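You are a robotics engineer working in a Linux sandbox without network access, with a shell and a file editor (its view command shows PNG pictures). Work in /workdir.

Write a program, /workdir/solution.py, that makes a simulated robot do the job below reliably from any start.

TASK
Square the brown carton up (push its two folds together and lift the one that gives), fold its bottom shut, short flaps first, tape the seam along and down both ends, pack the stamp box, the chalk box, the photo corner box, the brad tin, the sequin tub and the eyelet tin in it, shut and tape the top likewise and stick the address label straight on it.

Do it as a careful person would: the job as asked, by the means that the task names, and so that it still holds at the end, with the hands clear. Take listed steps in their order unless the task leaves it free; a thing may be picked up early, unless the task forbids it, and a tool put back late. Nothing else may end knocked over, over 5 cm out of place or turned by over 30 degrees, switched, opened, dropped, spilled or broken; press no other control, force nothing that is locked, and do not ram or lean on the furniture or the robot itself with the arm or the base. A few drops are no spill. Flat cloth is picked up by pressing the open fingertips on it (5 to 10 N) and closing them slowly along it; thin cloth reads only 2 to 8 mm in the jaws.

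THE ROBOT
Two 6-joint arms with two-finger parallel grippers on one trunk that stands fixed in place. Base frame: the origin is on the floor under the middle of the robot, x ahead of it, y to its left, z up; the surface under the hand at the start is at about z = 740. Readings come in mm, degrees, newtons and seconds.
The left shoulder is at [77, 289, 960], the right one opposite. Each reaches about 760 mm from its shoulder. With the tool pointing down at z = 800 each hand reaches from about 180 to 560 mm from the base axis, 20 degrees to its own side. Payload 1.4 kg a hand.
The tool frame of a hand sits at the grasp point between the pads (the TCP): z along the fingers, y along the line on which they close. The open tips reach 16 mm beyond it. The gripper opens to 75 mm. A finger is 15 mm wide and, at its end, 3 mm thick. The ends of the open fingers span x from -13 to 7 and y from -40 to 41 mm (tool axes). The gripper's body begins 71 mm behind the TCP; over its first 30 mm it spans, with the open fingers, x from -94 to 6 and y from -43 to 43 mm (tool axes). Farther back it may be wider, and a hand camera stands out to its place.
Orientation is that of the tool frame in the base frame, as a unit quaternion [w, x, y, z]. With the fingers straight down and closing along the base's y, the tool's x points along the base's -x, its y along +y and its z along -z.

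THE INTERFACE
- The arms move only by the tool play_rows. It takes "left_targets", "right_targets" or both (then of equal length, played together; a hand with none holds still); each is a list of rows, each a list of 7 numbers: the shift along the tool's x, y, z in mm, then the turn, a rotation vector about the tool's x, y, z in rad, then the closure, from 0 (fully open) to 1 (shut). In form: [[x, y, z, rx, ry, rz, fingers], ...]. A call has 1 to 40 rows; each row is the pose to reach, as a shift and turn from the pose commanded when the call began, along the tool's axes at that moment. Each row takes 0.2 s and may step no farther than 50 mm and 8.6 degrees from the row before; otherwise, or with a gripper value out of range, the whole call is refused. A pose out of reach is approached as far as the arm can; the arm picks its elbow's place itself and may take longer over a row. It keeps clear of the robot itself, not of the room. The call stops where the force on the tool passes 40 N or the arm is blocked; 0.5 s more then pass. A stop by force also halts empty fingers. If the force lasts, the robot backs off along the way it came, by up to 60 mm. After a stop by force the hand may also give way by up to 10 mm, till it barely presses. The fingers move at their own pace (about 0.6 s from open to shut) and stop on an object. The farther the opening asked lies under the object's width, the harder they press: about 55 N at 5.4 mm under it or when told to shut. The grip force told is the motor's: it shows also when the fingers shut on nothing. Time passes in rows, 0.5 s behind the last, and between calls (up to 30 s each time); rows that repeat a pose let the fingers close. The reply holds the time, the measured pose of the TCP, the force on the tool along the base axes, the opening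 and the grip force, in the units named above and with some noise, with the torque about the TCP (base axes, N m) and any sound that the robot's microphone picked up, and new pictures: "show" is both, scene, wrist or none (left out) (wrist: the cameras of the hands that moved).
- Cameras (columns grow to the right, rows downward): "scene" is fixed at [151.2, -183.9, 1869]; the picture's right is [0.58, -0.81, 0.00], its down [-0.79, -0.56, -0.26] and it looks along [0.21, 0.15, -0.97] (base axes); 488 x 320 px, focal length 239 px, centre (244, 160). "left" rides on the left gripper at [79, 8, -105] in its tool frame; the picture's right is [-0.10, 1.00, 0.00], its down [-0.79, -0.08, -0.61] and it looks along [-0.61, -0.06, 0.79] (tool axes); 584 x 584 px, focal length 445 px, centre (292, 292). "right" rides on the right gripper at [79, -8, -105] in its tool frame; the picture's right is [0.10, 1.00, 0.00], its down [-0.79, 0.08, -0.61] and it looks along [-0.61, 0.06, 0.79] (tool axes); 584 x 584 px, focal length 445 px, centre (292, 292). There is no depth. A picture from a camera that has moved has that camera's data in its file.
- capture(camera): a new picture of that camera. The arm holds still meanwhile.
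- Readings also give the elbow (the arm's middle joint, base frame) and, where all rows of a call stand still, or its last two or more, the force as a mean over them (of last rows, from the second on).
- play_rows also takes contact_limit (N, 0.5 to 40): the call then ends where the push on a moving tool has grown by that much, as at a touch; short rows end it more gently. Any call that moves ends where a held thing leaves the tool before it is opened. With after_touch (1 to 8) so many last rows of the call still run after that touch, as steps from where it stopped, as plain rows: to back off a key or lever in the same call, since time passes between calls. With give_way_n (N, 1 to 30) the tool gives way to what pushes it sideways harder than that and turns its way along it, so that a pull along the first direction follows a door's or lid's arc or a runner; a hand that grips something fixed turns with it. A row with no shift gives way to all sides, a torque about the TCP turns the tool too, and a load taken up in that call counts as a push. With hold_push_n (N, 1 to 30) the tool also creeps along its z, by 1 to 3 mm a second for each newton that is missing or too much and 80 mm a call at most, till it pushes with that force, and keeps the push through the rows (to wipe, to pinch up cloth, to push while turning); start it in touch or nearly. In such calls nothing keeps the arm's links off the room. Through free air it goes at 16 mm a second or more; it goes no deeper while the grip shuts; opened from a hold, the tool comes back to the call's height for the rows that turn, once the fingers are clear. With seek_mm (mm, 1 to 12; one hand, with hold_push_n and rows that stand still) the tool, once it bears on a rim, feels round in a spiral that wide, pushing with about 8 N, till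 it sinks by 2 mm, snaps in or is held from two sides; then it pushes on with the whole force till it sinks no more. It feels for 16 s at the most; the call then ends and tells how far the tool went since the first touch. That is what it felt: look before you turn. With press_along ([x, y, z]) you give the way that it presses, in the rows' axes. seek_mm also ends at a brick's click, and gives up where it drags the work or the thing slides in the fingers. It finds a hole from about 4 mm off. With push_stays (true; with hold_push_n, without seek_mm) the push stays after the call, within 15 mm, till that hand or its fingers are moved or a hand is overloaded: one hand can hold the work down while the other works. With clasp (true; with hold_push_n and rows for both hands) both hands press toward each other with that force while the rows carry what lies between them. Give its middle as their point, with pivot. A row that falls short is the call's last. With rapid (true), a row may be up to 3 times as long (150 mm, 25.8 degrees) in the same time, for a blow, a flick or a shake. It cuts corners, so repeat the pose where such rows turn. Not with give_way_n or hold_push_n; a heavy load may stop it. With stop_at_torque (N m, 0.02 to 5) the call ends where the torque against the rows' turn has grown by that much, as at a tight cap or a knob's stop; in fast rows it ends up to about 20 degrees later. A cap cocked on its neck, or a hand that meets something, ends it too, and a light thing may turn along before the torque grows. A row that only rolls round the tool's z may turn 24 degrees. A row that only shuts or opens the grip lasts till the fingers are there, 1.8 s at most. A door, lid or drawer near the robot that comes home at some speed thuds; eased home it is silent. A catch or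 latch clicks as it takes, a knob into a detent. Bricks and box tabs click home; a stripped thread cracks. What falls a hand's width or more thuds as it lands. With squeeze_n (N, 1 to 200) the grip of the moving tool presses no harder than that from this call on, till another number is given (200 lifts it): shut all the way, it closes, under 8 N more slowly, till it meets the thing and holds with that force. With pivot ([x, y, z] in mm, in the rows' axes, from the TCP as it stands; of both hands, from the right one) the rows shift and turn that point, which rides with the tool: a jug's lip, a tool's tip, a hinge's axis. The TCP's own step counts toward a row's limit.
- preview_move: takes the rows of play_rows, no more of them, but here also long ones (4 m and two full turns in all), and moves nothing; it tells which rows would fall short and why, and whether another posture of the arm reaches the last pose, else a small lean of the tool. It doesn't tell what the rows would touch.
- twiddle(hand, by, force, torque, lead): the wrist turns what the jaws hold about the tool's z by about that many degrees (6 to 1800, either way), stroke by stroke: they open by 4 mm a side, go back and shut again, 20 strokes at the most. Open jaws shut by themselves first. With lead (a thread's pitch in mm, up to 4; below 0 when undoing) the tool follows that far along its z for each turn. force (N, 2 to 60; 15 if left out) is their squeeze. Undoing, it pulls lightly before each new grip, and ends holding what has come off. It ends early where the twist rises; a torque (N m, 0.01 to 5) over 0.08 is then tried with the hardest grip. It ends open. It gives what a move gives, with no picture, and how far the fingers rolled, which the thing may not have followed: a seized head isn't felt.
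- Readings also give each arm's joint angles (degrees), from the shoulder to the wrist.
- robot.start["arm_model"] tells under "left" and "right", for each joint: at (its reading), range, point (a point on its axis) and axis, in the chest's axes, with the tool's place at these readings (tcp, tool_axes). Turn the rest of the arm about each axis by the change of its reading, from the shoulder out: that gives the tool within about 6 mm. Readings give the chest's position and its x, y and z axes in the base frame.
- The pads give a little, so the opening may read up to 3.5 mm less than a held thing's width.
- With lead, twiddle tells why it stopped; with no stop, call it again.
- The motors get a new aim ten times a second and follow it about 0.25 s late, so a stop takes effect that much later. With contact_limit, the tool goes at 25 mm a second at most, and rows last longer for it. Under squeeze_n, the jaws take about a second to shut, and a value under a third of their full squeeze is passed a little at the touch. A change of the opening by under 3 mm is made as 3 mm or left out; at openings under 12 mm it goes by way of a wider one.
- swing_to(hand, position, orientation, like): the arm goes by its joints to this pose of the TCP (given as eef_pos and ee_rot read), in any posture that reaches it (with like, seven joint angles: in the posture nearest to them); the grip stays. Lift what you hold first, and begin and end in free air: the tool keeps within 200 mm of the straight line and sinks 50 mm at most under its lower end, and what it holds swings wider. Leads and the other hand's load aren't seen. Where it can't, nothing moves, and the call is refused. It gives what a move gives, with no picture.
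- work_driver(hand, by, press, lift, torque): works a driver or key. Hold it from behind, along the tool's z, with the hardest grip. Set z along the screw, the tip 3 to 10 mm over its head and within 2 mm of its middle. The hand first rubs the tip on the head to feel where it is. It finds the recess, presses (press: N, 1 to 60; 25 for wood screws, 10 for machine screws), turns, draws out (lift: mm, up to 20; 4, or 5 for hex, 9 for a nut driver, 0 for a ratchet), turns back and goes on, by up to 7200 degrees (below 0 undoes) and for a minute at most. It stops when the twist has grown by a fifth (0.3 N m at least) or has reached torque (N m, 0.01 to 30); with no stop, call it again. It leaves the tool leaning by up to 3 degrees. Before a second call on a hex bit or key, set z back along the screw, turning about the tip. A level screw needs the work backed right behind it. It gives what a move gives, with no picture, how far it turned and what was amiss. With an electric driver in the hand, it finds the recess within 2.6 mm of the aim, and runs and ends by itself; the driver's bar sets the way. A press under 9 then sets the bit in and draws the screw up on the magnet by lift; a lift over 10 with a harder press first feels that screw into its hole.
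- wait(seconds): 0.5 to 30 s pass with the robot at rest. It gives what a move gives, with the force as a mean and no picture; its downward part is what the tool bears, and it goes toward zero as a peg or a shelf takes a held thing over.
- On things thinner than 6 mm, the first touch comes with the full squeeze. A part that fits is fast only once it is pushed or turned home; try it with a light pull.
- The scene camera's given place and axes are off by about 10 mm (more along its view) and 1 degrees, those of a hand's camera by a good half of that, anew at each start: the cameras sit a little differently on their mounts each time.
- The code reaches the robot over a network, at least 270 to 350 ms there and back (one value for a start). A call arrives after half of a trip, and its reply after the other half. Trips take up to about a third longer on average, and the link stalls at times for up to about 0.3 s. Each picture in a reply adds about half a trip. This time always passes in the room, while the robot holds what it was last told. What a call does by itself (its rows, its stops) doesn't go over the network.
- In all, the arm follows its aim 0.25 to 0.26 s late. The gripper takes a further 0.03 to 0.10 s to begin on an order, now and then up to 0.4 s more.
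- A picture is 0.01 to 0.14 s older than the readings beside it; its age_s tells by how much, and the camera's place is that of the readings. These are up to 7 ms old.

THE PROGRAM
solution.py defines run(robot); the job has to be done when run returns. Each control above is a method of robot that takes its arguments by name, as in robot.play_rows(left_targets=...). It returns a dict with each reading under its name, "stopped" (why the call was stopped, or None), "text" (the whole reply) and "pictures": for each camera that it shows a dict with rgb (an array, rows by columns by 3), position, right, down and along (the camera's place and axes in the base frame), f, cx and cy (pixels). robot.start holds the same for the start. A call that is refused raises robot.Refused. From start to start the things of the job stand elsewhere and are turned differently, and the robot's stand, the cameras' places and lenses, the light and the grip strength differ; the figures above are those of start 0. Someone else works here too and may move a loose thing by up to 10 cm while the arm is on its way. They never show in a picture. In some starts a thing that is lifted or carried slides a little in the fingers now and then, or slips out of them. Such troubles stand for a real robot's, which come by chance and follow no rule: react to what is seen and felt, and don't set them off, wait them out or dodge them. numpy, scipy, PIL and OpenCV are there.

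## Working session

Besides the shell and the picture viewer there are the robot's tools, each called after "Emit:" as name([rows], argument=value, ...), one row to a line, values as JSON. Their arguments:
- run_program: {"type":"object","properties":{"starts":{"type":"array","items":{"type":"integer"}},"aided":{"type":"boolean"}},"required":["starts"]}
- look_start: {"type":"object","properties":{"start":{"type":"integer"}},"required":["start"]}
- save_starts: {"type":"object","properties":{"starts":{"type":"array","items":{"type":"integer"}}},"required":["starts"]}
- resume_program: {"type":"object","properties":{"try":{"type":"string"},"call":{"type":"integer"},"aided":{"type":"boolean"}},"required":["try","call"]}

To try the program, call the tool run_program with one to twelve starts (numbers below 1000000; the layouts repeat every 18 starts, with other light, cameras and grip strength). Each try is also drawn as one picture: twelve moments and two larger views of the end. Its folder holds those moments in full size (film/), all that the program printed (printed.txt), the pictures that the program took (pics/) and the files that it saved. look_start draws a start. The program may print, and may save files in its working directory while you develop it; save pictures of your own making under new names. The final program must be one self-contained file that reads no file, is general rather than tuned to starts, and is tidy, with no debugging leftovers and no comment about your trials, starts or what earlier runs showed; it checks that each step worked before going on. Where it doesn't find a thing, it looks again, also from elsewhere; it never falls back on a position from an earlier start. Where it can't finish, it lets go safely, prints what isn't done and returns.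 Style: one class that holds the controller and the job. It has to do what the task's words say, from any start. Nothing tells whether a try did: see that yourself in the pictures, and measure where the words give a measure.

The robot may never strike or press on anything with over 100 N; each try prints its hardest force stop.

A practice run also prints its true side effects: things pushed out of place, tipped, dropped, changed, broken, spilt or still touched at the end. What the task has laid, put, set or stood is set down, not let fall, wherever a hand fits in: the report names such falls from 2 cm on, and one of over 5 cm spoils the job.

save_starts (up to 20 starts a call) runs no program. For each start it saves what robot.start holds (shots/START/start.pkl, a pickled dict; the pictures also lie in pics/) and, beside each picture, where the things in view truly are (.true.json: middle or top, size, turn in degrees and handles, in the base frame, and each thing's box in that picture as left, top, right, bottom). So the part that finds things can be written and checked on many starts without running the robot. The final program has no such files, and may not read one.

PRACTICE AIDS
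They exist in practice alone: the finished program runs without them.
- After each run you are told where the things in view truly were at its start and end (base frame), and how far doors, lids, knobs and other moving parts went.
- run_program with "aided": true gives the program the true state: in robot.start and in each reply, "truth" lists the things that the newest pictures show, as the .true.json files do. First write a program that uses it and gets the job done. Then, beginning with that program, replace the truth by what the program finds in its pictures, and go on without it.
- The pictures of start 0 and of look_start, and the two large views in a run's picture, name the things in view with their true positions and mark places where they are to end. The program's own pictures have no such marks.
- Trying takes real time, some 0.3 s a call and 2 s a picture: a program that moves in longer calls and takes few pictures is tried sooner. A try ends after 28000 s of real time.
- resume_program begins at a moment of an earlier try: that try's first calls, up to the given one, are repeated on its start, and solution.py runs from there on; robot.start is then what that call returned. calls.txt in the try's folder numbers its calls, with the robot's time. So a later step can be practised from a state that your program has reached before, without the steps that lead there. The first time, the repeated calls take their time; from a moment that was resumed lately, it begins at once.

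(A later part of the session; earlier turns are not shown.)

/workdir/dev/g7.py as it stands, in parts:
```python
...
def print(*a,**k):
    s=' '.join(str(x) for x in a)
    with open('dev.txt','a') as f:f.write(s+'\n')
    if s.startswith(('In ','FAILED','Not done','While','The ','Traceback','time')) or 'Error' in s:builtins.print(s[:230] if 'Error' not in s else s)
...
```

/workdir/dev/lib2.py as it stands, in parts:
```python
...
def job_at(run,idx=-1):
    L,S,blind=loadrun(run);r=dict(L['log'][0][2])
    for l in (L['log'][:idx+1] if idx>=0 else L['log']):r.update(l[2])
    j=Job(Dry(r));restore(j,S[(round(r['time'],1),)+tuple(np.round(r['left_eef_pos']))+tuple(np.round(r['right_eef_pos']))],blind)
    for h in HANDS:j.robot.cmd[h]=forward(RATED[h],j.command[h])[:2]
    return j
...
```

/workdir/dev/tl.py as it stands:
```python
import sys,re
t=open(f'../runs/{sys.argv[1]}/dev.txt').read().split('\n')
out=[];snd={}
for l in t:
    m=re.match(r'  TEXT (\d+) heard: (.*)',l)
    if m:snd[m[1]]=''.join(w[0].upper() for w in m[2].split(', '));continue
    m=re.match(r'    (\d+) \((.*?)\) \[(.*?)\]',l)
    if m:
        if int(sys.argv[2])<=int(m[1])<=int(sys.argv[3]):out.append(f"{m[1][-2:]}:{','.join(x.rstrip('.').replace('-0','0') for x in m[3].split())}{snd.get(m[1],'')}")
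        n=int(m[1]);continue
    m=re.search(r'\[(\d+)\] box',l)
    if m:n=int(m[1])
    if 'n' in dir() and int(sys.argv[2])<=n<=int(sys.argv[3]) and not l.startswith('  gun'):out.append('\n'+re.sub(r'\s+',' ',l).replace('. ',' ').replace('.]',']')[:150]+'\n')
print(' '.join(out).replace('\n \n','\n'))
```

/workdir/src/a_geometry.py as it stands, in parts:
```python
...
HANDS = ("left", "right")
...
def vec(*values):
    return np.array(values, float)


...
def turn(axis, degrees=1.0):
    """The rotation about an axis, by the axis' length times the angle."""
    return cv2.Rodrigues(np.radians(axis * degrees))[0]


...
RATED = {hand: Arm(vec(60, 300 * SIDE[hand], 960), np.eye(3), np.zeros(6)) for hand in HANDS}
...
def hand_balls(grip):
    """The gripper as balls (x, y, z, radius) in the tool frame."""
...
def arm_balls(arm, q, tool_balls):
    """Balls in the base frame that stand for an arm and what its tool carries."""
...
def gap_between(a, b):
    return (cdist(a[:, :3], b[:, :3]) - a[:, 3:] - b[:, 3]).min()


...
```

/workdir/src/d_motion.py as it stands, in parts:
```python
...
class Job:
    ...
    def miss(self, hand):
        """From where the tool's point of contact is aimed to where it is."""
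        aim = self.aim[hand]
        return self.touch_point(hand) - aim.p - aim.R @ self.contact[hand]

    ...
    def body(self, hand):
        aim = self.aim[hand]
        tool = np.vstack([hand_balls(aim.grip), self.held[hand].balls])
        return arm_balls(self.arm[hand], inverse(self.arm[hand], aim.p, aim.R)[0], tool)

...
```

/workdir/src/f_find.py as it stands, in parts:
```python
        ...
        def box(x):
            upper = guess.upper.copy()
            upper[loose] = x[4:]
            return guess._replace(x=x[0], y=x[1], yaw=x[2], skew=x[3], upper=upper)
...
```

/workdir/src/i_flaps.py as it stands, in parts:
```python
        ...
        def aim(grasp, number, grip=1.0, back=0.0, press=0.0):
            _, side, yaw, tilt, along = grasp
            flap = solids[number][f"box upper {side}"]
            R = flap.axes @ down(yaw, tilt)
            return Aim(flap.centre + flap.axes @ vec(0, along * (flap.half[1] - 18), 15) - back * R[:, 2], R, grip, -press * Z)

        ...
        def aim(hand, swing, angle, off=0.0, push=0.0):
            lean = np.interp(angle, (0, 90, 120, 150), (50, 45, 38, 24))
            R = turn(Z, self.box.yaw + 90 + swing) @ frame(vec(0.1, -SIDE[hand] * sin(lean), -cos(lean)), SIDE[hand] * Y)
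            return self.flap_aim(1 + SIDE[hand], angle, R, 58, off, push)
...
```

Emit:
run_program(starts=[1,2,3,4,5,7,8,9], aided=true)

```text
start 1: the program ran to its end; ended at 1376 s after 490 calls; force stops 0; side effects: none; picture: runs/116_start1/film.png
truly, at the start (base frame, mm): brown carton middle [325.0, 70.0, 743.0], turned -90.0 degrees; stamp box middle [219.0, -313.0, 755.0], turned 95.0 degrees; brown carton inside top [280.0, 70.0, 825.0], turned -90.0 degrees; chalk box middle [358.0, -280.0, 751.0], turned -110.0 degrees; photo corner box middle [498.0, -302.0, 757.0], turned 98.0 degrees; brad tin middle [348.0, -384.0, 752.0], turned -78.0 degrees; sequin tub middle [362.0, -471.0, 759.0], turned 23.0 degrees; eyelet tin middle [542.0, 438.0, 755.0], turned 54.0 degrees; address label middle [445.0, -408.0, 815.0], turned -90.0 degrees; brown carton front bottom flap middle [234.0, 70.0, 743.0], turned to 0.0 degrees (shut 90.0, open 0.0); brown carton left bottom flap middle [238.0, 100.0, 750.0], turned to 0.0 degrees (shut 90.0, open 0.0); brown carton left wall middle [325.0, 100.0, 750.0], turned to 2.0 degrees (shut 90.0, open 0.0); brown carton back bottom flap middle [234.0, -90.0, 753.0], turned to 0.0 degrees (shut 90.0, open 0.0); brown carton back wall middle [325.0, -90.0, 753.0], turned to 178.0 degrees (shut 90.0, open 0.0); label feeder middle [471.0, -408.0, 777.0], turned -90.0 degrees; brown carton left top flap middle [412.0, 100.0, 750.0], turned to 0.0 degrees (shut 90.0, open 0.0)
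truly, at the end (base frame, mm): stamp box middle [219.0, -313.0, 755.0], turned 95.0 degrees; chalk box middle [358.0, -280.0, 751.0], turned -110.0 degrees; photo corner box middle [498.0, -302.0, 757.0], turned 98.0 degrees; brad tin middle [348.0, -384.0, 752.0], turned -78.0 degrees; sequin tub middle [362.0, -471.0, 759.0], turned 23.0 degrees; eyelet tin middle [542.0, 438.0, 755.0], turned 54.0 degrees; address label middle [445.0, -408.0, 815.0], turned -90.0 degrees; red tape gun middle [369.0, 272.0, 769.0], turned 0.0 degrees; brown carton back wall middle [326.0, 102.0, 873.0], turned to 92.4 degrees (shut 90.0, open 0.0); brown carton back bottom flap middle [340.0, 74.0, 950.0], turned to 49.3 degrees (shut 90.0, open 0.0); label feeder middle [471.0, -408.0, 777.0], turned -90.0 degrees; brown carton back top flap middle [326.0, 101.0, 782.0], turned to 0.8 degrees (shut 90.0, open 0.0); brown carton right wall middle [460.0, 80.0, 873.0], turned to 87.6 degrees (shut 90.0, open 0.0); brown carton front bottom flap middle [381.0, -17.0, 948.0], turned to 53.2 degrees (shut 90.0, open 0.0); brown carton left top flap middle [262.0, -24.0, 786.0], turned to 0.9 degrees (shut 90.0, open 0.0); brown carton right top flap middle [460.0, 79.0, 786.0], turned to 0.1 degrees (shut 90.0, open 0.0)
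truly, parts that move: brown carton front bottom flap turns from 90 (shut) to 0 (open) degrees: 0 at the start, -2.7 to 90.4 on the way, 53.2 at the end; brown carton left bottom flap turns from 90 (shut) to 0 (open) degrees: 0 at the start, 0 to 155.3 on the way, 94.5 at the end; brown carton left wall turns from 90 (shut) to 0 (open) degrees: 2 at the start, 2 to 106.3 on the way, 87.6 at the end; brown carton back bottom flap turns from 90 (shut) to 0 (open) degrees: 0 at the start, -1.8 to 90.3 on the way, 49.3 at the end; brown carton back wall turns from 90 (shut) to 0 (open) degrees: 178 at the start, 45 to 178 on the way, 92.4 at the end; brown carton left top flap turns from 90 (shut) to 0 (open) degrees: 0 at the start, 0 to 1.5 on the way, 0.9 at the end; brown carton front top flap turns from 90 (shut) to 0 (open) degrees: 0 at the start, 0 to 1.6 on the way, 0.5 at the end; brown carton back top flap turns from 90 (shut) to 0 (open) degrees: 0 at the start, -0.1 to 1.9 on the way, 0.8 at the end
In stand_up, the carton is not as it should be.
In stand_up, the carton is not as it should be.
In tape_seam, the tape does not run out along the seam.
In tape_seam, the tape does not run out along the seam.
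In tape_seam, the tape does not run out along the seam.
In tape_seam, the tape does not run out along the seam.
FAILED 12 taping the bottom
time 1326.3

start 2: the program ran to its end; ended at 989 s after 354 calls; force stops 0; side effects: none; picture: runs/116_start2/film.png
truly, at the start (base frame, mm): brown carton middle [313.0, 27.0, 743.0], turned -100.0 degrees; brown carton inside top [269.0, 35.0, 825.0], turned -100.0 degrees; chalk box middle [492.0, -150.0, 752.0], turned 15.0 degrees; photo corner box middle [266.0, -284.0, 757.0], turned -134.0 degrees; brad tin middle [214.0, -496.0, 752.0], turned 18.0 degrees; sequin tub middle [471.0, -332.0, 759.0], turned 52.0 degrees; eyelet tin middle [498.0, 423.0, 755.0], turned -52.0 degrees; address label middle [412.0, -466.0, 815.0], turned -69.0 degrees; brown carton left wall middle [318.0, 57.0, 750.0], turned to 2.0 degrees (shut 90.0, open 0.0); brown carton left bottom flap middle [232.0, 73.0, 750.0], turned to 0.0 degrees (shut 90.0, open 0.0); brown carton front bottom flap middle [223.0, 44.0, 743.0], turned to 0.0 degrees (shut 90.0, open 0.0); brown carton left top flap middle [404.0, 41.0, 750.0], turned to 0.0 degrees (shut 90.0, open 0.0); brown carton front top flap middle [403.0, 11.0, 743.0], turned to 0.0 degrees (shut 90.0, open 0.0); brown carton back wall middle [284.0, -130.0, 753.0], turned to 178.0 degrees (shut 90.0, open 0.0); brown carton back bottom flap middle [194.0, -114.0, 753.0], turned to 0.0 degrees (shut 90.0, open 0.0); brown carton right wall middle [279.0, -160.0, 746.0], turned to 2.0 degrees (shut 90.0, open 0.0)
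truly, at the end (base frame, mm): brown carton middle [326.0, -33.0, 794.0], turned 121.0 degrees; stamp box middle [277.0, -405.0, 755.0], turned -40.0 degrees; brown carton inside top [396.0, 9.0, 749.0], turned 121.0 degrees; chalk box middle [580.0, -330.0, 751.0], turned 2.0 degrees; photo corner box middle [278.0, -328.0, 757.0], turned 60.0 degrees; brad tin middle [214.0, -496.0, 752.0], turned 18.0 degrees; sequin tub middle [471.0, -332.0, 759.0], turned 52.0 degrees; eyelet tin middle [498.0, 423.0, 755.0], turned -52.0 degrees; address label middle [412.0, -466.0, 815.0], turned -69.0 degrees; brown carton right top flap middle [338.0, 107.0, 881.0], turned to 1.2 degrees (shut 90.0, open 0.0); red tape gun middle [401.0, 290.0, 769.0], turned 4.0 degrees; label feeder middle [436.0, -457.0, 777.0], turned -69.0 degrees; brown carton right wall middle [338.0, 108.0, 794.0], turned to 87.6 degrees (shut 90.0, open 0.0); brown carton front top flap middle [326.0, -33.0, 885.0], turned to 0.3 degrees (shut 90.0, open 0.0); brown carton left top flap middle [451.0, -84.0, 881.0], turned to 0.9 degrees (shut 90.0, open 0.0); brown carton back top flap middle [463.0, 56.0, 886.0], turned to 0.4 degrees (shut 90.0, open 0.0)
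truly, parts that move: brown carton left wall turns from 90 (shut) to 0 (open) degrees: 2 at the start, 2 to 135 on the way, 87.6 at the end; brown carton left bottom flap turns from 90 (shut) to 0 (open) degrees: 0 at the start, 0 to 155.2 on the way, 91.3 at the end; brown carton front bottom flap turns from 90 (shut) to 0 (open) degrees: 0 at the start, -4.5 to 90.4 on the way, 90.2 at the end; brown carton left top flap turns from 90 (shut) to 0 (open) degrees: 0 at the start, 0 to 3.2 on the way, 0.9 at the end; brown carton front top flap turns from 90 (shut) to 0 (open) degrees: 0 at the start, 0 to 4.5 on the way, 0.3 at the end; brown carton back wall turns from 90 (shut) to 0 (open) degrees: 178 at the start, 45 to 178 on the way, 92.4 at the end; brown carton back bottom flap turns from 90 (shut) to 0 (open) degrees: 0 at the start, -4.1 to 90.3 on the way, 89.9 at the end; brown carton right wall turns from 90 (shut) to 0 (open) degrees: 2 at the start, 2 to 135 on the way, 87.6 at the end
In pack, a move was stopped (a pose was out of reach).
In pack, a move was stopped (a pose was out of reach).
In pack, a move was stopped (a pose was out of reach).
In pack, a move was stopped (a pose was out of reach).
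FAILED 15 packing the stamp box
time 955.9

start 3: the program ran to its end; ended at 726 s after 258 calls; force stops 0; side effects: none; picture: runs/116_start3/film.png
truly, at the start (base frame, mm): brown carton middle [294.0, 114.0, 743.0], turned -80.0 degrees; stamp box middle [389.0, -346.0, 755.0], turned -177.0 degrees; brown carton inside top [250.0, 106.0, 825.0], turned -80.0 degrees; chalk box middle [588.0, -211.0, 751.0], turned -75.0 degrees; photo corner box middle [292.0, -281.0, 757.0], turned -161.0 degrees; brad tin middle [242.0, -440.0, 752.0], turned 110.0 degrees; sequin tub middle [332.0, -457.0, 759.0], turned 123.0 degrees; eyelet tin middle [638.0, 382.0, 755.0], turned 112.0 degrees; address label middle [489.0, -401.0, 815.0], turned -88.0 degrees; brown carton back wall middle [321.0, -44.0, 753.0], turned to 178.0 degrees (shut 90.0, open 0.0); brown carton back bottom flap middle [231.0, -59.0, 753.0], turned to 0.0 degrees (shut 90.0, open 0.0); brown carton front bottom flap middle [204.0, 98.0, 743.0], turned to 0.0 degrees (shut 90.0, open 0.0); brown carton left wall middle [289.0, 144.0, 750.0], turned to 2.0 degrees (shut 90.0, open 0.0); brown carton left bottom flap middle [203.0, 129.0, 750.0], turned to 0.0 degrees (shut 90.0, open 0.0); brown carton right wall middle [327.0, -74.0, 746.0], turned to 2.0 degrees (shut 90.0, open 0.0); brown carton back top flap middle [411.0, -28.0, 753.0], turned to 0.0 degrees (shut 90.0, open 0.0)
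truly, at the end (base frame, mm): stamp box middle [389.0, -346.0, 755.0], turned -177.0 degrees; chalk box middle [484.0, -270.0, 751.0], turned -30.0 degrees; photo corner box middle [292.0, -281.0, 757.0], turned -161.0 degrees; brad tin middle [242.0, -440.0, 752.0], turned 110.0 degrees; sequin tub middle [332.0, -457.0, 759.0], turned 123.0 degrees; eyelet tin middle [638.0, 382.0, 755.0], turned 112.0 degrees; address label middle [489.0, -401.0, 815.0], turned -88.0 degrees; brown carton left bottom flap middle [324.0, 232.0, 823.0], turned to 0.0 degrees (shut 90.0, open 0.0); brown carton left wall middle [411.0, 231.0, 823.0], turned to 74.4 degrees (shut 90.0, open 0.0); red tape gun middle [392.0, 354.0, 769.0], turned 18.0 degrees; brown carton back bottom flap middle [318.0, 99.0, 901.0], turned to 0.2 degrees (shut 90.0, open 0.0); brown carton back wall middle [410.0, 98.0, 901.0], turned to 105.6 degrees (shut 90.0, open 0.0); brown carton left top flap middle [499.0, 229.0, 823.0], turned to 1.2 degrees (shut 90.0, open 0.0); brown carton front bottom flap middle [319.0, 141.0, 744.0], turned to 0.8 degrees (shut 90.0, open 0.0); label feeder middle [515.0, -400.0, 777.0], turned -88.0 degrees; brown carton back top flap middle [501.0, 97.0, 901.0], turned to 0.2 degrees (shut 90.0, open 0.0)
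truly, parts that move: brown carton back wall turns from 90 (shut) to 0 (open) degrees: 178 at the start, 45 to 178 on the way, 105.6 at the end; brown carton back bottom flap turns from 90 (shut) to 0 (open) degrees: 0 at the start, 0 to 0.2 on the way, 0.2 at the end; brown carton front bottom flap turns from 90 (shut) to 0 (open) degrees: 0 at the start, 0 to 1.2 on the way, 0.8 at the end; brown carton left wall turns from 90 (shut) to 0 (open) degrees: 2 at the start, 2 to 135 on the way, 74.4 at the end; brown carton left bottom flap turns from 90 (shut) to 0 (open) degrees: 0 at the start, 0 to 0 on the way, 0 at the end; brown carton right wall turns from 90 (shut) to 0 (open) degrees: 2 at the start, 2 to 135 on the way, 74.4 at the end; brown carton back top flap turns from 90 (shut) to 0 (open) degrees: 0 at the start, 0 to 0.2 on the way, 0.2 at the end; brown carton left top flap turns from 90 (shut) to 0 (open) degrees: 0 at the start, 0 to 3.1 on the way, 1.2 at the end
In stand_up, the carton is not as it should be.
In stand_up, the carton is not as it should be.
In stand_up, the carton is not as it should be.
In stand_up, the carton is not as it should be.
FAILED 9 standing it bottom up
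time 689.4

start 4: the program ran to its end; ended at 1718 s after 611 calls; force stops 0; side effects: none; picture: runs/116_start4/film.png
truly, at the start (base frame, mm): brown carton middle [431.0, 120.0, 743.0], turned -91.0 degrees; stamp box middle [368.0, -372.0, 755.0], turned -114.0 degrees; brown carton inside top [386.0, 121.0, 825.0], turned -91.0 degrees; chalk box middle [536.0, -197.0, 751.0], turned -91.0 degrees; photo corner box middle [649.0, 14.0, 758.0], turned -108.0 degrees; brad tin middle [497.0, -379.0, 752.0], turned -57.0 degrees; sequin tub middle [464.0, -174.0, 759.0], turned 63.0 degrees; eyelet tin middle [569.0, 547.0, 755.0], turned 162.0 degrees; address label middle [600.0, -330.0, 815.0], turned -92.0 degrees; brown carton back bottom flap middle [335.0, -37.0, 753.0], turned to 0.0 degrees (shut 90.0, open 0.0); brown carton back wall middle [427.0, -40.0, 753.0], turned to 178.0 degrees (shut 90.0, open 0.0); brown carton left bottom flap middle [344.0, 153.0, 750.0], turned to 0.0 degrees (shut 90.0, open 0.0); brown carton front bottom flap middle [339.0, 123.0, 743.0], turned to 0.0 degrees (shut 90.0, open 0.0); brown carton left wall middle [431.0, 150.0, 750.0], turned to 2.0 degrees (shut 90.0, open 0.0); brown carton back top flap middle [518.0, -42.0, 753.0], turned to 0.0 degrees (shut 90.0, open 0.0); brown carton left top flap middle [519.0, 148.0, 750.0], turned to 0.0 degrees (shut 90.0, open 0.0)
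truly, at the end (base frame, mm): brown carton middle [394.0, 59.0, 794.0], turned 31.0 degrees; address label middle [455.0, -45.0, 846.0], turned -59.0 degrees; red tape gun middle [469.0, 403.0, 769.0], turned 8.0 degrees; brown carton left wall middle [341.0, -69.0, 794.0], turned to 89.7 degrees (shut 90.0, open 0.0); brown carton left top flap middle [375.0, -47.0, 841.0], turned to 90.0 degrees (shut 90.0, open 0.0); brown carton front top flap middle [415.0, 24.0, 844.0], turned to 90.1 degrees (shut 90.0, open 0.0); brown carton back top flap middle [458.0, -46.0, 844.0], turned to 90.2 degrees (shut 90.0, open 0.0); brown carton back wall middle [479.0, -80.0, 794.0], turned to 90.3 degrees (shut 90.0, open 0.0); label feeder middle [626.0, -331.0, 777.0], turned -92.0 degrees; brown carton right wall middle [532.0, 47.0, 794.0], turned to 89.7 degrees (shut 90.0, open 0.0)
truly, parts that move: brown carton back bottom flap turns from 90 (shut) to 0 (open) degrees: 0 at the start, -5.1 to 90.3 on the way, 90 at the end; brown carton back wall turns from 90 (shut) to 0 (open) degrees: 178 at the start, 45 to 178 on the way, 90.3 at the end; brown carton left bottom flap turns from 90 (shut) to 0 (open) degrees: 0 at the start, -0.1 to 154.6 on the way, 89.7 at the end; brown carton front bottom flap turns from 90 (shut) to 0 (open) degrees: 0 at the start, -6 to 90.4 on the way, 90 at the end; brown carton left wall turns from 90 (shut) to 0 (open) degrees: 2 at the start, 2 to 135 on the way, 89.7 at the end; brown carton back top flap turns from 90 (shut) to 0 (open) degrees: 0 at the start, -0.2 to 90.3 on the way, 90.2 at the end; brown carton left top flap turns from 90 (shut) to 0 (open) degrees: 0 at the start, -0.4 to 139 on the way, 90 at the end;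 brown carton right wall turns from 90 (shut) to 0 (open) degrees: 2 at the start, 2 to 135 on the way, 89.7 at the end
In clear_away, the right hand cannot reach [645.  13. 838.].
In pack, the fingers do not get round the brad tin.
time 1718.1

start 5: the program ran to its end; ended at 1166 s after 420 calls; force stops 0; side effects: none; picture: runs/116_start5/film.png
truly, at the start (base frame, mm): stamp box middle [375.0, -326.0, 755.0], turned 76.0 degrees; brown carton inside top [342.0, 30.0, 825.0], turned -101.0 degrees; chalk box middle [336.0, -433.0, 751.0], turned -77.0 degrees; photo corner box middle [589.0, 1.0, 758.0], turned -76.0 degrees; brad tin middle [458.0, -380.0, 752.0], turned -150.0 degrees; sequin tub middle [598.0, -255.0, 760.0], turned 132.0 degrees; eyelet tin middle [671.0, 257.0, 755.0], turned 134.0 degrees; address label middle [618.0, -450.0, 815.0], turned -94.0 degrees; red tape gun middle [421.0, 232.0, 769.0], turned 1.0 degrees; brown carton left bottom flap middle [306.0, 68.0, 750.0], turned to 0.0 degrees (shut 90.0, open 0.0); brown carton right wall middle [349.0, -165.0, 746.0], turned to 2.0 degrees (shut 90.0, open 0.0); brown carton left wall middle [391.0, 51.0, 750.0], turned to 2.0 degrees (shut 90.0, open 0.0); brown carton front bottom flap middle [296.0, 39.0, 743.0], turned to 0.0 degrees (shut 90.0, open 0.0); brown carton back bottom flap middle [265.0, -118.0, 753.0], turned to 0.0 degrees (shut 90.0, open 0.0); brown carton right top flap middle [435.0, -182.0, 746.0], turned to -0.0 degrees (shut 90.0, open 0.0); brown carton back wall middle [355.0, -135.0, 753.0], turned to 178.0 degrees (shut 90.0, open 0.0)
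truly, at the end (base frame, mm): 
truly, parts that move: brown carton left bottom flap turns from 90 (shut) to 0 (open) degrees: 0 at the start, -0.3 to 153.3 on the way, 90.1 at the end; brown carton right wall turns from 90 (shut) to 0 (open) degrees: 2 at the start, 2 to 135 on the way, 87.6 at the end; brown carton left wall turns from 90 (shut) to 0 (open) degrees: 2 at the start, 2 to 135 on the way, 87.6 at the end; brown carton front bottom flap turns from 90 (shut) to 0 (open) degrees: 0 at the start, -1.9 to 90.4 on the way, 90.2 at the end; brown carton back bottom flap turns from 90 (shut) to 0 (open) degrees: 0 at the start, -1.4 to 90.3 on the way, 90 at the end; brown carton right top flap turns from 90 (shut) to 0 (open) degrees: -0 at the start, -0 to 0.1 on the way, 0.1 at the end; brown carton back wall turns from 90 (shut) to 0 (open) degrees: 178 at the start, 45 to 178 on the way, 92.4 at the end; brown carton back top flap turns from 90 (shut) to 0 (open) degrees: 0 at the start, -0.4 to 1.2 on the way, 0.3 at the end
In fold_short_flaps, a move was stopped (a pose was out of reach).
In pack, the stamp box is not between the fingers.
In pack, the fingers do not get round the stamp box.
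In pack, the fingers do not get round the stamp box.
In pack, the fingers do not get round the stamp box.
FAILED 15 packing the stamp box
time 1134.7

start 7: the program ran to its end; ended at 2072 s after 740 calls; force stops 0; side effects: none; picture: runs/116_start7/film.png
truly, at the start (base frame, mm): brown carton middle [467.0, 139.0, 743.0], turned -74.0 degrees; stamp box middle [370.0, -193.0, 755.0], turned -103.0 degrees; brown carton inside top [424.0, 126.0, 825.0], turned -74.0 degrees; chalk box middle [536.0, -210.0, 751.0], turned 43.0 degrees; photo corner box middle [683.0, -207.0, 757.0], turned 166.0 degrees; brad tin middle [350.0, -332.0, 752.0], turned -103.0 degrees; sequin tub middle [492.0, -299.0, 759.0], turned -82.0 degrees; eyelet tin middle [712.0, 353.0, 755.0], turned 77.0 degrees; address label middle [647.0, -326.0, 815.0], turned -109.0 degrees; brown carton back bottom flap middle [424.0, -40.0, 753.0], turned to 0.0 degrees (shut 90.0, open 0.0); brown carton right bottom flap middle [436.0, -68.0, 746.0], turned to -0.0 degrees (shut 90.0, open 0.0); brown carton left bottom flap middle [374.0, 143.0, 750.0], turned to 0.0 degrees (shut 90.0, open 0.0); brown carton front bottom flap middle [379.0, 113.0, 743.0], turned to 0.0 degrees (shut 90.0, open 0.0); brown carton left wall middle [458.0, 168.0, 750.0], turned to 2.0 degrees (shut 90.0, open 0.0); brown carton back wall middle [512.0, -15.0, 753.0], turned to 178.0 degrees (shut 90.0, open 0.0); brown carton left top flap middle [542.0, 192.0, 750.0], turned to 0.0 degrees (shut 90.0, open 0.0)
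truly, at the end (base frame, mm): brown carton middle [398.0, 81.0, 794.0], turned 28.0 degrees; address label middle [455.0, -27.0, 846.0], turned -63.0 degrees; red tape gun middle [493.0, 411.0, 769.0], turned 0.0 degrees; brown carton left wall middle [338.0, -44.0, 794.0], turned to 89.7 degrees (shut 90.0, open 0.0); brown carton front top flap middle [417.0, 46.0, 845.0], turned to 90.1 degrees (shut 90.0, open 0.0); brown carton back top flap middle [456.0, -27.0, 844.0], turned to 90.3 degrees (shut 90.0, open 0.0); brown carton back wall middle [476.0, -63.0, 794.0], turned to 90.3 degrees (shut 90.0, open 0.0); brown carton right top flap middle [499.0, 43.0, 841.0], turned to 90.0 degrees (shut 90.0, open 0.0); brown carton right wall middle [535.0, 62.0, 794.0], turned to 89.7 degrees (shut 90.0, open 0.0)
truly, parts that move: brown carton back bottom flap turns from 90 (shut) to 0 (open) degrees: 0 at the start, -3.6 to 90.4 on the way, 90 at the end; brown carton right bottom flap turns from 90 (shut) to 0 (open) degrees: -0 at the start, -0 to 147.9 on the way, 89.7 at the end; brown carton left bottom flap turns from 90 (shut) to 0 (open) degrees: 0 at the start, -0.4 to 155.8 on the way, 89.7 at the end; brown carton front bottom flap turns from 90 (shut) to 0 (open) degrees: 0 at the start, -5.4 to 90.4 on the way, 90 at the end; brown carton left wall turns from 90 (shut) to 0 (open) degrees: 2 at the start, 2 to 135 on the way, 89.7 at the end; brown carton back wall turns from 90 (shut) to 0 (open) degrees: 178 at the start, 45 to 178 on the way, 90.3 at the end; brown carton left top flap turns from 90 (shut) to 0 (open) degrees: 0 at the start, 0 to 139 on the way, 90 at the end; brown carton right wall turns from 90 (shut) to 0 (open) degrees: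 2 at the start, 2 to 135 on the way, 89.7 at the end
In tape_seam, the tape does not run out along the seam.
In tape_seam, the tape does not run out along the seam.
time 2071.9

start 8: the program ran to its end; ended at 2064 s after 737 calls; force stops 0; side effects: none; picture: runs/116_start8/film.png
truly, at the start (base frame, mm): brown carton middle [499.0, 87.0, 743.0], turned -106.0 degrees; stamp box middle [333.0, -220.0, 755.0], turned -19.0 degrees; brown carton inside top [457.0, 100.0, 825.0], turned -106.0 degrees; chalk box middle [406.0, -310.0, 751.0], turned 7.0 degrees; photo corner box middle [498.0, -488.0, 757.0], turned -173.0 degrees; brad tin middle [406.0, -416.0, 752.0], turned -1.0 degrees; sequin tub middle [533.0, -311.0, 759.0], turned 54.0 degrees; eyelet tin middle [691.0, 493.0, 755.0], turned 92.0 degrees; address label middle [709.0, -276.0, 815.0], turned -106.0 degrees; brown carton front bottom flap middle [412.0, 113.0, 743.0], turned to 0.0 degrees (shut 90.0, open 0.0); brown carton left bottom flap middle [424.0, 141.0, 750.0], turned to 0.0 degrees (shut 90.0, open 0.0); brown carton back bottom flap middle [367.0, -40.0, 753.0], turned to 0.0 degrees (shut 90.0, open 0.0); brown carton left wall middle [508.0, 116.0, 750.0], turned to 2.0 degrees (shut 90.0, open 0.0); brown carton right bottom flap middle [362.0, -70.0, 746.0], turned to -0.0 degrees (shut 90.0, open 0.0); brown carton back wall middle [454.0, -66.0, 753.0], turned to 178.0 degrees (shut 90.0, open 0.0); brown carton right wall middle [446.0, -95.0, 746.0], turned to 2.0 degrees (shut 90.0, open 0.0)
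truly, at the end (base frame, mm): brown carton middle [376.0, 89.0, 794.0], turned 36.0 degrees; address label middle [447.0, -13.0, 846.0], turned -56.0 degrees; brown carton front top flap middle [400.0, 56.0, 844.0], turned to 90.1 degrees (shut 90.0, open 0.0); red tape gun middle [517.0, 337.0, 769.0], turned -10.0 degrees; brown carton left wall middle [333.0, -42.0, 794.0], turned to 89.7 degrees (shut 90.0, open 0.0); brown carton right wall middle [515.0, 88.0, 794.0], turned to 89.7 degrees (shut 90.0, open 0.0); brown carton back top flap middle [448.0, -10.0, 844.0], turned to 90.2 degrees (shut 90.0, open 0.0); brown carton back wall middle [472.0, -43.0, 794.0], turned to 90.3 degrees (shut 90.0, open 0.0)
truly, parts that move: brown carton front bottom flap turns from 90 (shut) to 0 (open) degrees: 0 at the start, -5 to 90.4 on the way, 90 at the end; brown carton left bottom flap turns from 90 (shut) to 0 (open) degrees: 0 at the start, 0 to 155.4 on the way, 89.7 at the end; brown carton back bottom flap turns from 90 (shut) to 0 (open) degrees: 0 at the start, -2.6 to 90.4 on the way, 90 at the end; brown carton left wall turns from 90 (shut) to 0 (open) degrees: 2 at the start, 2 to 135 on the way, 89.7 at the end; brown carton right bottom flap turns from 90 (shut) to 0 (open) degrees: -0 at the start, -0 to 148.9 on the way, 89.7 at the end; brown carton back wall turns from 90 (shut) to 0 (open) degrees: 178 at the start, 45 to 178 on the way, 90.3 at the end; brown carton right wall turns from 90 (shut) to 0 (open) degrees: 2 at the start, 2 to 135 on the way, 89.7 at the end; brown carton left top flap turns from 90 (shut) to 0 (open) degrees: 0 at the start, -0.4 to 139 on the way, 89.9 at the end
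In pack, the fingers do not get round the stamp box.
In tape_seam, a move was stopped (a pose was out of reach).
In tape_seam, the tape does not run out along the seam.
time 2063.4

start 9: the program ran to its end; ended at 1267 s after 438 calls; force stops 0; side effects: none; picture: runs/116_start9/film.png
truly, at the start (base frame, mm): brown carton middle [346.0, 58.0, 743.0], turned -52.0 degrees; stamp box middle [277.0, -289.0, 755.0], turned -93.0 degrees; brown carton inside top [310.0, 31.0, 825.0], turned -52.0 degrees; chalk box middle [353.0, -326.0, 751.0], turned -87.0 degrees; photo corner box middle [440.0, -252.0, 758.0], turned 46.0 degrees; brad tin middle [441.0, -333.0, 752.0], turned 94.0 degrees; sequin tub middle [425.0, -429.0, 759.0], turned 6.0 degrees; eyelet tin middle [541.0, 438.0, 755.0], turned 102.0 degrees; address label middle [553.0, -318.0, 815.0], turned -107.0 degrees; brown carton left bottom flap middle [258.0, 28.0, 750.0], turned to 0.0 degrees (shut 90.0, open 0.0); brown carton front bottom flap middle [274.0, 2.0, 743.0], turned to 0.0 degrees (shut 90.0, open 0.0); brown carton left wall middle [327.0, 82.0, 750.0], turned to 2.0 degrees (shut 90.0, open 0.0); brown carton left top flap middle [396.0, 136.0, 750.0], turned to 0.0 degrees (shut 90.0, open 0.0); brown carton back bottom flap middle [373.0, -124.0, 753.0], turned to 0.0 degrees (shut 90.0, open 0.0); brown carton front top flap middle [417.0, 115.0, 743.0], turned to 0.0 degrees (shut 90.0, open 0.0); brown carton back wall middle [444.0, -67.0, 753.0], turned to 178.0 degrees (shut 90.0, open 0.0)
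truly, at the end (base frame, mm): brown carton middle [321.0, -34.0, 794.0], turned 121.0 degrees; stamp box middle [393.0, 91.0, 764.0], turned 117.0 degrees; brown carton inside top [391.0, 8.0, 749.0], turned 121.0 degrees; chalk box middle [335.0, 54.0, 760.0], turned -58.0 degrees; photo corner box middle [370.0, -11.0, 764.0], turned -61.0 degrees; brad tin middle [437.0, -333.0, 752.0], turned 91.0 degrees; sequin tub middle [425.0, -429.0, 759.0], turned 6.0 degrees; eyelet tin middle [541.0, 438.0, 755.0], turned 102.0 degrees; address label middle [553.0, -319.0, 815.0], turned -107.0 degrees; brown carton right top flap middle [332.0, 106.0, 881.0], turned to 0.5 degrees (shut 90.0, open 0.0); red tape gun middle [408.0, 291.0, 769.0], turned -6.0 degrees; brown carton right wall middle [332.0, 107.0, 794.0], turned to 87.6 degrees (shut 90.0, open 0.0); brown carton front top flap middle [321.0, -34.0, 885.0], turned to 0.8 degrees (shut 90.0, open 0.0); brown carton left top flap middle [447.0, -84.0, 881.0], turned to 0.9 degrees (shut 90.0, open 0.0); brown carton back top flap middle [458.0, 56.0, 885.0], turned to -0.9 degrees (shut 90.0, open 0.0); brown carton right bottom flap middle [354.0, 73.0, 747.0], turned to 89.8 degrees (shut 90.0, open 0.0)
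truly, parts that move: brown carton left bottom flap turns from 90 (shut) to 0 (open) degrees: 0 at the start, 0 to 155.7 on the way, 89.8 at the end; brown carton front bottom flap turns from 90 (shut) to 0 (open) degrees: 0 at the start, -1.5 to 90.4 on the way, 90.1 at the end; brown carton left wall turns from 90 (shut) to 0 (open) degrees: 2 at the start, 2 to 135 on the way, 87.6 at the end; brown carton left top flap turns from 90 (shut) to 0 (open) degrees: 0 at the start, 0 to 3.8 on the way, 0.9 at the end; brown carton back bottom flap turns from 90 (shut) to 0 (open) degrees: 0 at the start, -1.3 to 90.4 on the way, 90 at the end; brown carton front top flap turns from 90 (shut) to 0 (open) degrees: 0 at the start, 0 to 1.4 on the way, 0.8 at the end; brown carton back wall turns from 90 (shut) to 0 (open) degrees: 178 at the start, 45 to 178 on the way, 92.4 at the end; brown carton back top flap turns from 90 (shut) to 0 (open) degrees: 0 at the start, -0.9 to 0.8 on the way, -0.9 at the end
In pack, the fingers do not get round the brad tin.
In pack, the fingers do not get round the brad tin.
In pack, the fingers do not get round the brad tin.
In pack, the fingers do not get round the brad tin.
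FAILED 18 packing the brad tin
time 1233.2
```

```bash
cd /workdir/dev; awk '{printf "%s/%s/%s ",$2,$3,$4}' /tmp/mem.txt; echo; python3 tl.py 116_start1 200 490 | grep -v "^ *$" | cut -c1-400 | head -40; grep "  gun" ../runs/116_start1/dev.txt | sed 's/  */ /g'
```

```text
331/1/0.65 1382/33/1.32 1750/33/0.61 1757/33/0.53 1770/33/1.33 1779/33/1.15 1791/33/0.51 1604/29/0.33 1611/29/0.14 1623/29/0.43 1448/25/0.25 1296/22/0.34 1099/17/0.52 929/14/0.19 915/13/0.37 923/13/0.29 756/10/0.45 739/9/0.26 764/9/0.11 362/1/0.09 
 [202] box [388 7 -95 95] [0 0 0 0] q0.98 err[-0.5 -2.9 -1 ] 0.4 W95/- B0/0/0/0 T-/-0/-/-
stand_up 132-202
 [213] box [404 3 -59 84] [0 0 0 0] q0.94 err[-0.1 -1.8 -1 ] 0.4 W85/95 B0/0/-1/0 T1/-/-/-
 bend (0, 42.0, 7) True calls [45, 3, 3, 3, 38, 38]
 bend (2, 42.0, 7) True calls [45, 2, 2, 2, 37, 37]
 [232] box [404 1 -57 82] [12 0 13 0] q0.98 err[ 1.1 -0.4 -1 ] 1.2 W84/- B14/14/-1/-1 T1/-/-/-
 [245] box [414 -3 -53 84] [87 0 87 0] q0.97 err[ 2.2 -0.6 -1 ] 1.5 W88/- B97/97/-1/-1 T1/-/-/-
fold_short_flaps 202-245
 [256] box [380 11 28 88] [87 0 87 0] q0.98 err[ 0.5 -4.1 -1 ] -0.7 W88/92 B94/92/-1/-0 T-/-/-/1
 bend (1, 42.0, 7) True calls [45, 3, 3, 3, 38, 38]
 bend (3, 42.0, 7) True calls [45, 2, 2, 2, 37, 37]
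 [275] box [380 14 28 89] [87 12 87 14] q0.98 err[ 0.5 -2.2 -1 ] 0.4 W88/92 B94/92/14/14 T-/-/-/-
 [290] box [384 10 28 90] [87 53 87 53] q0.97 err[ 3 -2.1 -1 ] -0.9 W88/92 B94/92/53/53 T-/-/-/0
fold_long_flaps 245-290
 03:-132,-1,-47 
 boxoff -131 [ 6.6 12.4 1 ] 4.9
 05:-121,2,-46 06:-119,2,-45R 07:-121,0,-40 08:-121,-2,-23R 09:-120,-1,-13R 10:-124,-1,-3 11:-99,0,14 12:-91,2,12 13:-80,0,11 
 boxoff -80 [ 1.6 13.3 1 ] 4.9
 17:-64,0,11 18:-42,1,11 
In tape_seam, the tape does not run out along the seam.
 [326] box [382 23 33 87] [87 53 87 53] q0.96 err[ 1.4 -1 -1 ] 0.1 W88/92 B94/92/53/51 T1/0/1/0
 [335] box [383 23 33 89] [87 53 87 53] q0.97 err[ 3.6 -0.5 -1 ] -0.4 W88/92 B94/92/53/51 T1/0/1/0
 48:-132,0,-49 
 boxoff -131 [ 2.4 12.2 1 ] 2.4
 50:-124,3,-47 51:-122,4,-45R 52:-122,0,-38 53:-121,0,-28R 54:-121,-2,-18 55:-123,-2,-5R 56:-118,-3,7 57:-105,1,14 58:-93,2,11 59:-82,-4,9 
 boxoff -80 [-0.2 11.3 1 ] 2.4
 63:-63,1,11 64:-43,1,10 
In tape_seam, the tape does not run out along the seam.
 [372] box [378 32 36 87] [87 53 87 53] q0.95 err[ 1.8 0.7 -1 ] 0.9 W88/92 B94/92/53/51 T1/0/1/0
 [381] box [378 31 35 89] [87 53 87 53] q0.96 err[ 2.1 -0.5 -1 ] -0.1 W88/92 B94/92/53/51 T1/0/1/0
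 94:-138,-4,-39 
 boxoff -131 [ 7.7 14.7 1 ] 3.1
 96:-117,5,-47 97:-116,3,-44 98:-114,2,-43R 99:-121,-2,-34R 00:-121,-2,-20 01:-121,-1,-6R 02:-117,-3,9 03:-108,3,14 04:-97,5,12 05:-87,-1,11 
 boxoff -80 [ 1.2 14.2 1 ] 2.1
 09:-63,2,11 10:-43,3,11 
In tape_seam, the tape does not run out along the seam.
 [418] box [373 42 38 87] [87 53 87 53] q0.96 err[-1.6 -3.9 -1 ] 0.7 W88/92 B94/92/53/50 T1/0/2/1
 [427] box [378 44 37 90] [87 53 87 53] q0.96 err[ 5.3 -0.1 -1 ] -0.2 W88/92 B94/92/53/50 T1/0/2/1
 [439] box [373 8 27 88] [87 53 87 53] q0.98 err[ 0.5 -2.5 -1 ] -0.8 W88/92 B94/92/53/50 T-/-/-/-0
 52:-133,-1,-44 
 gun -131 handle [ 2.1 1.1 -2.4] middle [ 2.4 -0.2 -3.9] tilt 90
 gun -80 handle [-0.4 -0.3 -2.4] middle [-0.3 -1.6 -5. ] tilt 91
 gun -131 handle [ 2.5 2.4 -2. ] middle [ 2.5 1. -3. ] tilt 90
 gun -80 handle [-1.6 -0.3 -1.5] middle [-1.7 -0.8 -4.3] tilt 91
 gun -131 handle [ 1.8 2.1 -2.3] middle [ 2. 0.1 -1.9] tilt 91
 gun -80 handle [-0.2 0.4 -2.2] middle [-1.1 -0.9 -3.5] tilt 90
 gun -131 handle [ 1.8 1.8 -2.8] middle [ 1.7 1.1 -2.4] tilt 90
 gun -80 handle [-1.3 -0.1 -2.3] middle [-1.2 -1.5 -3.9] tilt 90
```

```bash
cd /workdir/dev; cat > hm.py <<'E'
exec(open('lib2.py').read())
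import re
for run in sys.argv[1:]:
    t=open(f'../runs/{run}/dev.txt').read().split('\n')
    for i,l in enumerate(t):
        m=re.match(r'    (\d+) \(-131, -44\)',l)
        if not m:continue
        n=int(m[1])-2;j=job_at(run,n)
        if j.aim['right'].push[2]>-16:continue
        off=[x for x in t[i:i+4] if 'boxoff' in x];R=turn(Z,j.box.yaw);a=j.aim['right']
        j0=job_at(run,n-1)
        print(run[4:],n,'low' if j.box.lower[1]>45 else 'up ','miss0',(j0.miss('right')@R).round(),'miss',(j.miss('right')@R).round(),'tool',(R.T@a.R[:,2]).round(1),off[0][13:] if off else '')
E
python3 hm.py 116_start1 116_start2 116_start4 116_start5 116_start7 116_start8 116_start9 | sed 's/  */ /g; s/\. / /g; s/\.\]/]/g'
```

```text
start1 301 up miss0 [-3 -1 -2] miss [-3 3 -5] tool [ 0.5 0.6 -0.6] [ 6.6 12.4 1 ] 4.9
start1 346 up miss0 [-2 -0 -1] miss [-1 4 -6] tool [ 0.5 0.7 -0.5] [ 2.4 12.2 1 ] 2.4
start1 392 up miss0 [-2 1 -3] miss [-5 6 -5] tool [ 0.5 0.7 -0.5] [ 7.7 14.7 1 ] 3.1
start1 450 up miss0 [-1 1 -2] miss [-1 3 -5] tool [ 0.5 0.6 -0.6] [ 3.9 11 1 ] 2.8
start2 214 up miss0 [ 0 1 -3] miss [-3 7 -5] tool [ 0.4 0.6 -0.7] [-11.3 10.2 1 ] -0.2
start4 231 up miss0 [-0 3 -0] miss [-13 1 -4] tool [ 0.3 0.5 -0.8] [-4.1 -6.9 1 ] -0.4
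start4 509 low miss0 [-1 -2 1] miss [-4 2 -5] tool [ 0.5 0.7 -0.5] [ 0.9 -1.5 0 ] -0.8
start5 262 up miss0 [-0 2 -5] miss [-12 -12 -7] tool [ 0.4 0.5 -0.8] [-0.2 -2.4 1 ] 4.3
start7 276 up miss0 [-3 0 2] miss [-6 5 -3] tool [ 0.4 0.6 -0.6] [ 0 -2.2 1 ] 0.9
start7 324 up miss0 [-1 1 0] miss [-15 -3 -6] tool [ 0.4 0.5 -0.8] [-0.6 9.1 1 ] 0.6
start7 590 low miss0 [-1 -0 -1] miss [-7 4 -5] tool [ 0.5 0.7 -0.5] [ 2.3 -1.6 0 ] -0.4
start7 638 low miss0 [-1 1 0] miss [-6 4 -5] tool [ 0.5 0.7 -0.5] [0.6 1.2 0 ] 0.4
start8 246 up miss0 [ 0 -0 -3] miss [-2 5 -4] tool [ 0.5 0.6 -0.6] [-1.6 -0.3 1 ] 1.0
start8 533 low miss0 [-1 2 -1] miss [-3 5 -6] tool [ 0.5 0.7 -0.5] [ 0.6 -0.9 0 ] 0.6
start8 574 low miss0 [-2 1 -1] miss [-3 5 -6] tool [ 0.5 0.7 -0.5] [ 0.7 -2.1 0 ] -0.0
start8 630 low miss0 [-1 1 -2] miss [-3 3 -6] tool [ 0.5 0.7 -0.5] [1 0.2 0 ] 1.3
start9 245 up miss0 [-1 1 0] miss [-3 4 -6] tool [ 0.4 0.6 -0.7] [-4.7 5 1 ] 0.7
```

```bash
cd /workdir/dev; for r in "116_start7 276 345" "116_start7 590 660" "116_start8 533 650"; do python3 tl.py $r | grep -v "^ *$" | grep -v "\] box" | tr '\n' ' ' | sed 's/In tape/\nIn tape/g; s/  */ /g' | cut -c1-900; echo; done; grep -h "  gun" ../runs/116_start[78]/dev.txt | sed 's/  */ /g' | awk '{printf "%s: %s %s | ",$2,$6,$10}'
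```

```text
78:-131,-2,-47 boxoff -131 [ 0 -2.2 1 ] 0.9 80:-127,-2,-46 81:-125,1,-43R 82:-122,3,-40 83:-122,3,-28R 84:-122,-1,-16 85:-124,-4,-2R 86:-120,-4,10 87:-107,2,17 88:-95,3,13R 89:-82,-2,12 boxoff -80 [ 1.9 -2.2 1 ] 0.9 93:-62,-2,14 94:-42,0,14 
In tape_seam, the tape does not run out along the seam. 26:-132,-4,-42 boxoff -131 [-0.6 9.1 1 ] 0.6 28:-125,0,-48 29:-121,3,-46R 30:-122,4,-43 31:-122,0,-30R 32:-122,-1,-17R 33:-118,-5,4R 34:-106,2,10 35:-96,5,7R 36:-83,1,5 boxoff -80 [0.9 9.7 1 ] 0.6 40:-64,-3,7R 41:-43,0,6RR 42:-21,0,7R 43:3,-1,7R 44:19,0,7R 45:42,-1,7R 

92:-134,-3,-45 boxoff -131 [ 2.3 -1.6 0 ] -0.4 94:-123,-2,-45 95:-122,-2,-44 96:-121,0,-43 97:-120,3,-42R 98:-122,4,-40 99:-122,-1,-26 00:-122,0,-14 01:-109,-4,7 02:-99,6,5R 03:-88,3,4R boxoff -80 [ 0.3 -1.6 0 ] -0.4 07:-60,-1,5 08:-44,0,5 
In tape_seam, the tape does not run out along the seam. 40:-134,1,-49 boxoff -131 [0.6 1.2 0 ] 0.4 42:-123,3,-45 43:-121,3,-44R 44:-122,2,-41 45:-122,-1,-26 46:-122,-2,-13R 47:-104,-3,6R 48:-97,6,3 49:-87,3,2R boxoff -80 [-0.3 0.7 0 ] 0.4 53:-62,-1,3R 54:-42,0,4RR 55:-21,0,4R 56:1,-1,3R 57:21,-2,4R 58:43,-2,4R 59:63,0,4R 60:82,0,3R boxoff 80 [-0.3 0.7 0 ] 0.4 

35:-133,1,-47 boxoff -131 [ 0.6 -0.9 0 ] 0.6 37:-121,0,-43 38:-120,2,-44 39:-118,2,-44R 40:-120,2,-37R 41:-121,0,-24 42:-121,-2,-12R TEXT 543 left hand out of reach, approached as far as the arm can: row 2 (row 2: the arm would meet the other arm; short by 8.0 mm and 2.0 degrees) 
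In tape_seam, a move was stopped (a pose was out of reach). TEXT 544 left hand out of reach, approached as far as the arm can: row 1 (row 1: the arm would meet the other arm; short by 23.0 mm and 7.0 degrees) TEXT 545 left hand out of reach, approached as far as the arm can: row 1 (row 1: the arm would meet the other arm; short by 19.0 mm and 4.0 degrees) 76:-131,-1,-48 boxoff -131 [ 0.7 -2.1 0 ] -0.0 78:-122,1,-47 79:-119,3,-47R 80:-121,3,-44 81:-120,0,-30R 82:-120,-2,-18R 83:-124,-5,-7 84:-115,-4,5 85:-119,-2,3R 86:-120,-2,2 boxoff -80 [-4.6 -2.1 0 ] -0.0 90:-62,69,-59S 
In tape_seam, the tape does not run out along the seam. 32:-132,-3,-45 boxoff -131 [1 0.2 0 ] 1.3 34:-120,1,-43 35:-118,3,-43R 36:-121,0,-34R 37:-120,0,-21 38:-120,-1,-9R 39:-99,-4,12 40:-89,5,9R 41:-78,1,9R boxoff -80 [-6 0.2 0 ] 1.3 45:-68,0,9 46:-43,-2,8RR 47:-22,-3,8R 48:2,-2,8R 49:20,-1,8R 50:41,-2,8R 

-131: -3.7 [ | -80: -3.8 1.6 | -131: -5.8] -2. | -80: -6.3] -4.6] | 80: -5.8] -2.7] | -131: -2.5] -3.3 | -80: -3.3] -4.1 | -131: -3.9] -5.4] | -80: -4.6] -7.1] | 80: -4.7] -6.4] | -131: -3.4] -4. | -80: -3.7] -6.3] | 80: 1. 4. | -131: -1.4] -4.5] | -131: -2.4] -4.7] | -80: -2.9] -5.1] | -131: 2.4 [ | -80: -3.7] -6. | 80: 0.5] -2.5] | 
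```

```bash
cd /workdir/dev; cat > ag.py <<'E'
exec(open('lib2.py').read())
import re
def gaps(j):
    b=[arm_balls(RATED[h],j.command[h],hand_balls(j.aim[h].grip)) for h in HANDS]
    d=cdist(b[0][:,:3],b[1][:,:3])-b[0][:,3:]-b[1][:,3];i,k=np.unravel_index(d.argmin(),d.shape)
    return round(d.min()),int(i),int(k),round(gap_between(j.body('left'),j.body('right')))
for run in sys.argv[1:]:
    t=open(f'../runs/{run}/dev.txt').read()
    for m in re.finditer(r'    (\d+) \(-13[01], -4[46]\)',t):
        n=int(m[1]);G=[(gaps(job_at(run,k)),k) for k in range(n,n+12)];j=job_at(run,n)
        print(run,n,vec(*j.box[:3]).round(),'place',j.taping_place.round(),min(G),[g[0][0] for g in G[3:]])
E
python3 ag.py 114_start5 116_start8 116_start7 116_start4 2>&1| sed 's/  */ /g; s/\. / /g; s/\.\]/]/g'; grep -n "def hand_balls" -B3 -A32 ../src/a_geometry.py | cut -d- -f2- | cut -c1-180
```

```text
114_start5 318 [403 1 29] place [392 4 26] ((16, 0, 49, 35), 324) [32, 25, 19, 16, 17, 21, 26, 28, 31]
114_start5 397 [414 37 36] place [392 4 26] ((29, 0, 49, 34), 402) [44, 32, 29, 30, 30, 30, 65, 49, 56]
116_start8 248 [413 -3 23] place [403 4 25] ((39, 0, 50, 23), 257) [52, 51, 50, 53, 56, 50, 39, 39, 106]
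116_start8 535 [418 21 38] place [414 18 36] ((31, 0, 49, 40), 540) [43, 37, 31, 32, 34, 32, 32, 32, 32]
116_start8 576 [425 27 38] place [414 18 36] ((25, 0, 49, 33), 582) [36, 31, 25, 25, 26, 29, 46, 56, 56]
116_start8 632 [416 17 36] place [414 18 36] ((37, 0, 49, 48), 636) [40, 37, 39, 42, 40, 44, 41, 41, 77]
116_start7 278 [414 7 24] place [411 5 25] ((33, 0, 50, 32), 289) [44, 43, 42, 43, 46, 50, 54, 39, 33]
116_start7 326 [415 4 24] place [411 5 25] ((22, 0, 49, 60), 331) [33, 26, 22, 23, 24, 28, 31, 35, 35]
116_start7 592 [429 7 29] place [427 7 28] ((33, 0, 51, 26), 603) [41, 45, 43, 38, 37, 41, 38, 39, 33]
116_start7 640 [431 5 29] place [427 7 28] ((31, 0, 50, 59), 643) [31, 35, 36, 41, 39, 38, 32, 32, 84]
116_start4 233 [403 27 24] place [402 19 24] ((37, 0, 49, 50), 238) [42, 39, 37, 39, 44, 49, 48, 42, 42]
116_start4 511 [426 -16 32] place [424 -18 30] ((38, 0, 49, 41), 516) [43, 38, 38, 41, 39, 48, 43, 43, 76]


@lru_cache(maxsize=None)
223:def hand_balls(grip):
    """The gripper as balls (x, y, z, radius) in the tool frame."""
    finger = [(1, 0, 11, 5), (-5, 1, -3, 8), (-4, 2, -22, 10), (-24, 2, -22, 10), (-6, 6, -42, 12),
              (-30, 6, -42, 12), (-52, 7, -48, 11)] + [(x, 16, -62, 9) for x in (-87, -66, -45, -24, -2)]
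    balls = [(x, side * (37.5 * (1 - grip) + out), z, r) for side in (-1, 1) for x, out, z, r in finger]
    balls += [(x, y, -78, 15) for x in (-8, -44, -80) for y in (-28, 0, 28)] + [(-80, 0, -103, 15)]
    balls += [(-44, 0, z, 30) for z in (-105, -135, -166)] + [(x, 0, -123, 8) for x in (5, 25, 45, 65)]
    return np.array(balls + [(86, 8, -118, 15), (86, -8, -118, 15)], float)


def arm_balls(arm, q, tool_balls):
    """Balls in the base frame that stand for an arm and what its tool carries."""
    p, R, points, axes = forward(arm, q)
    _, shoulder, elbow, bend, wrist, _ = points
    fore = bend - elbow
    knee = elbow + FOREARM[1] * (FOREARM[1] * fore + FOREARM[0] * cross(fore, axes[2])) / (fore @ fore)
    centres = np.vstack([wrist + 40 * axes[4], wrist + 75 * axes[4], (wrist + bend) / 2,
                         knee + np.outer(np.arange(7) / 6, bend - knee),
                         shoulder + np.outer((0.4, 0.6, 0.8, 1.0), elbow - shoulder)])
    return np.vstack([moved(tool_balls, p, R), np.column_stack([centres, [31] * 2 + [35] * 12])])


def gap_to_blocks(balls, blocks):
    """The least distance between the balls and the stacked blocks; below 0 where they overlap."""
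    out = np.abs((balls[:, :3] - blocks.centre[:, None]) @ blocks.axes) - blocks.half[:, None]
    distance = np.sqrt((np.maximum(out, 0) ** 2).sum(axis=2)) + np.minimum(out.max(axis=2), 0)
    return (distance - balls[:, 3]).min()


def gap_between(a, b):
    return (cdist(a[:, :3], b[:, :3]) - a[:, 3:] - b[:, 3]).min()
```

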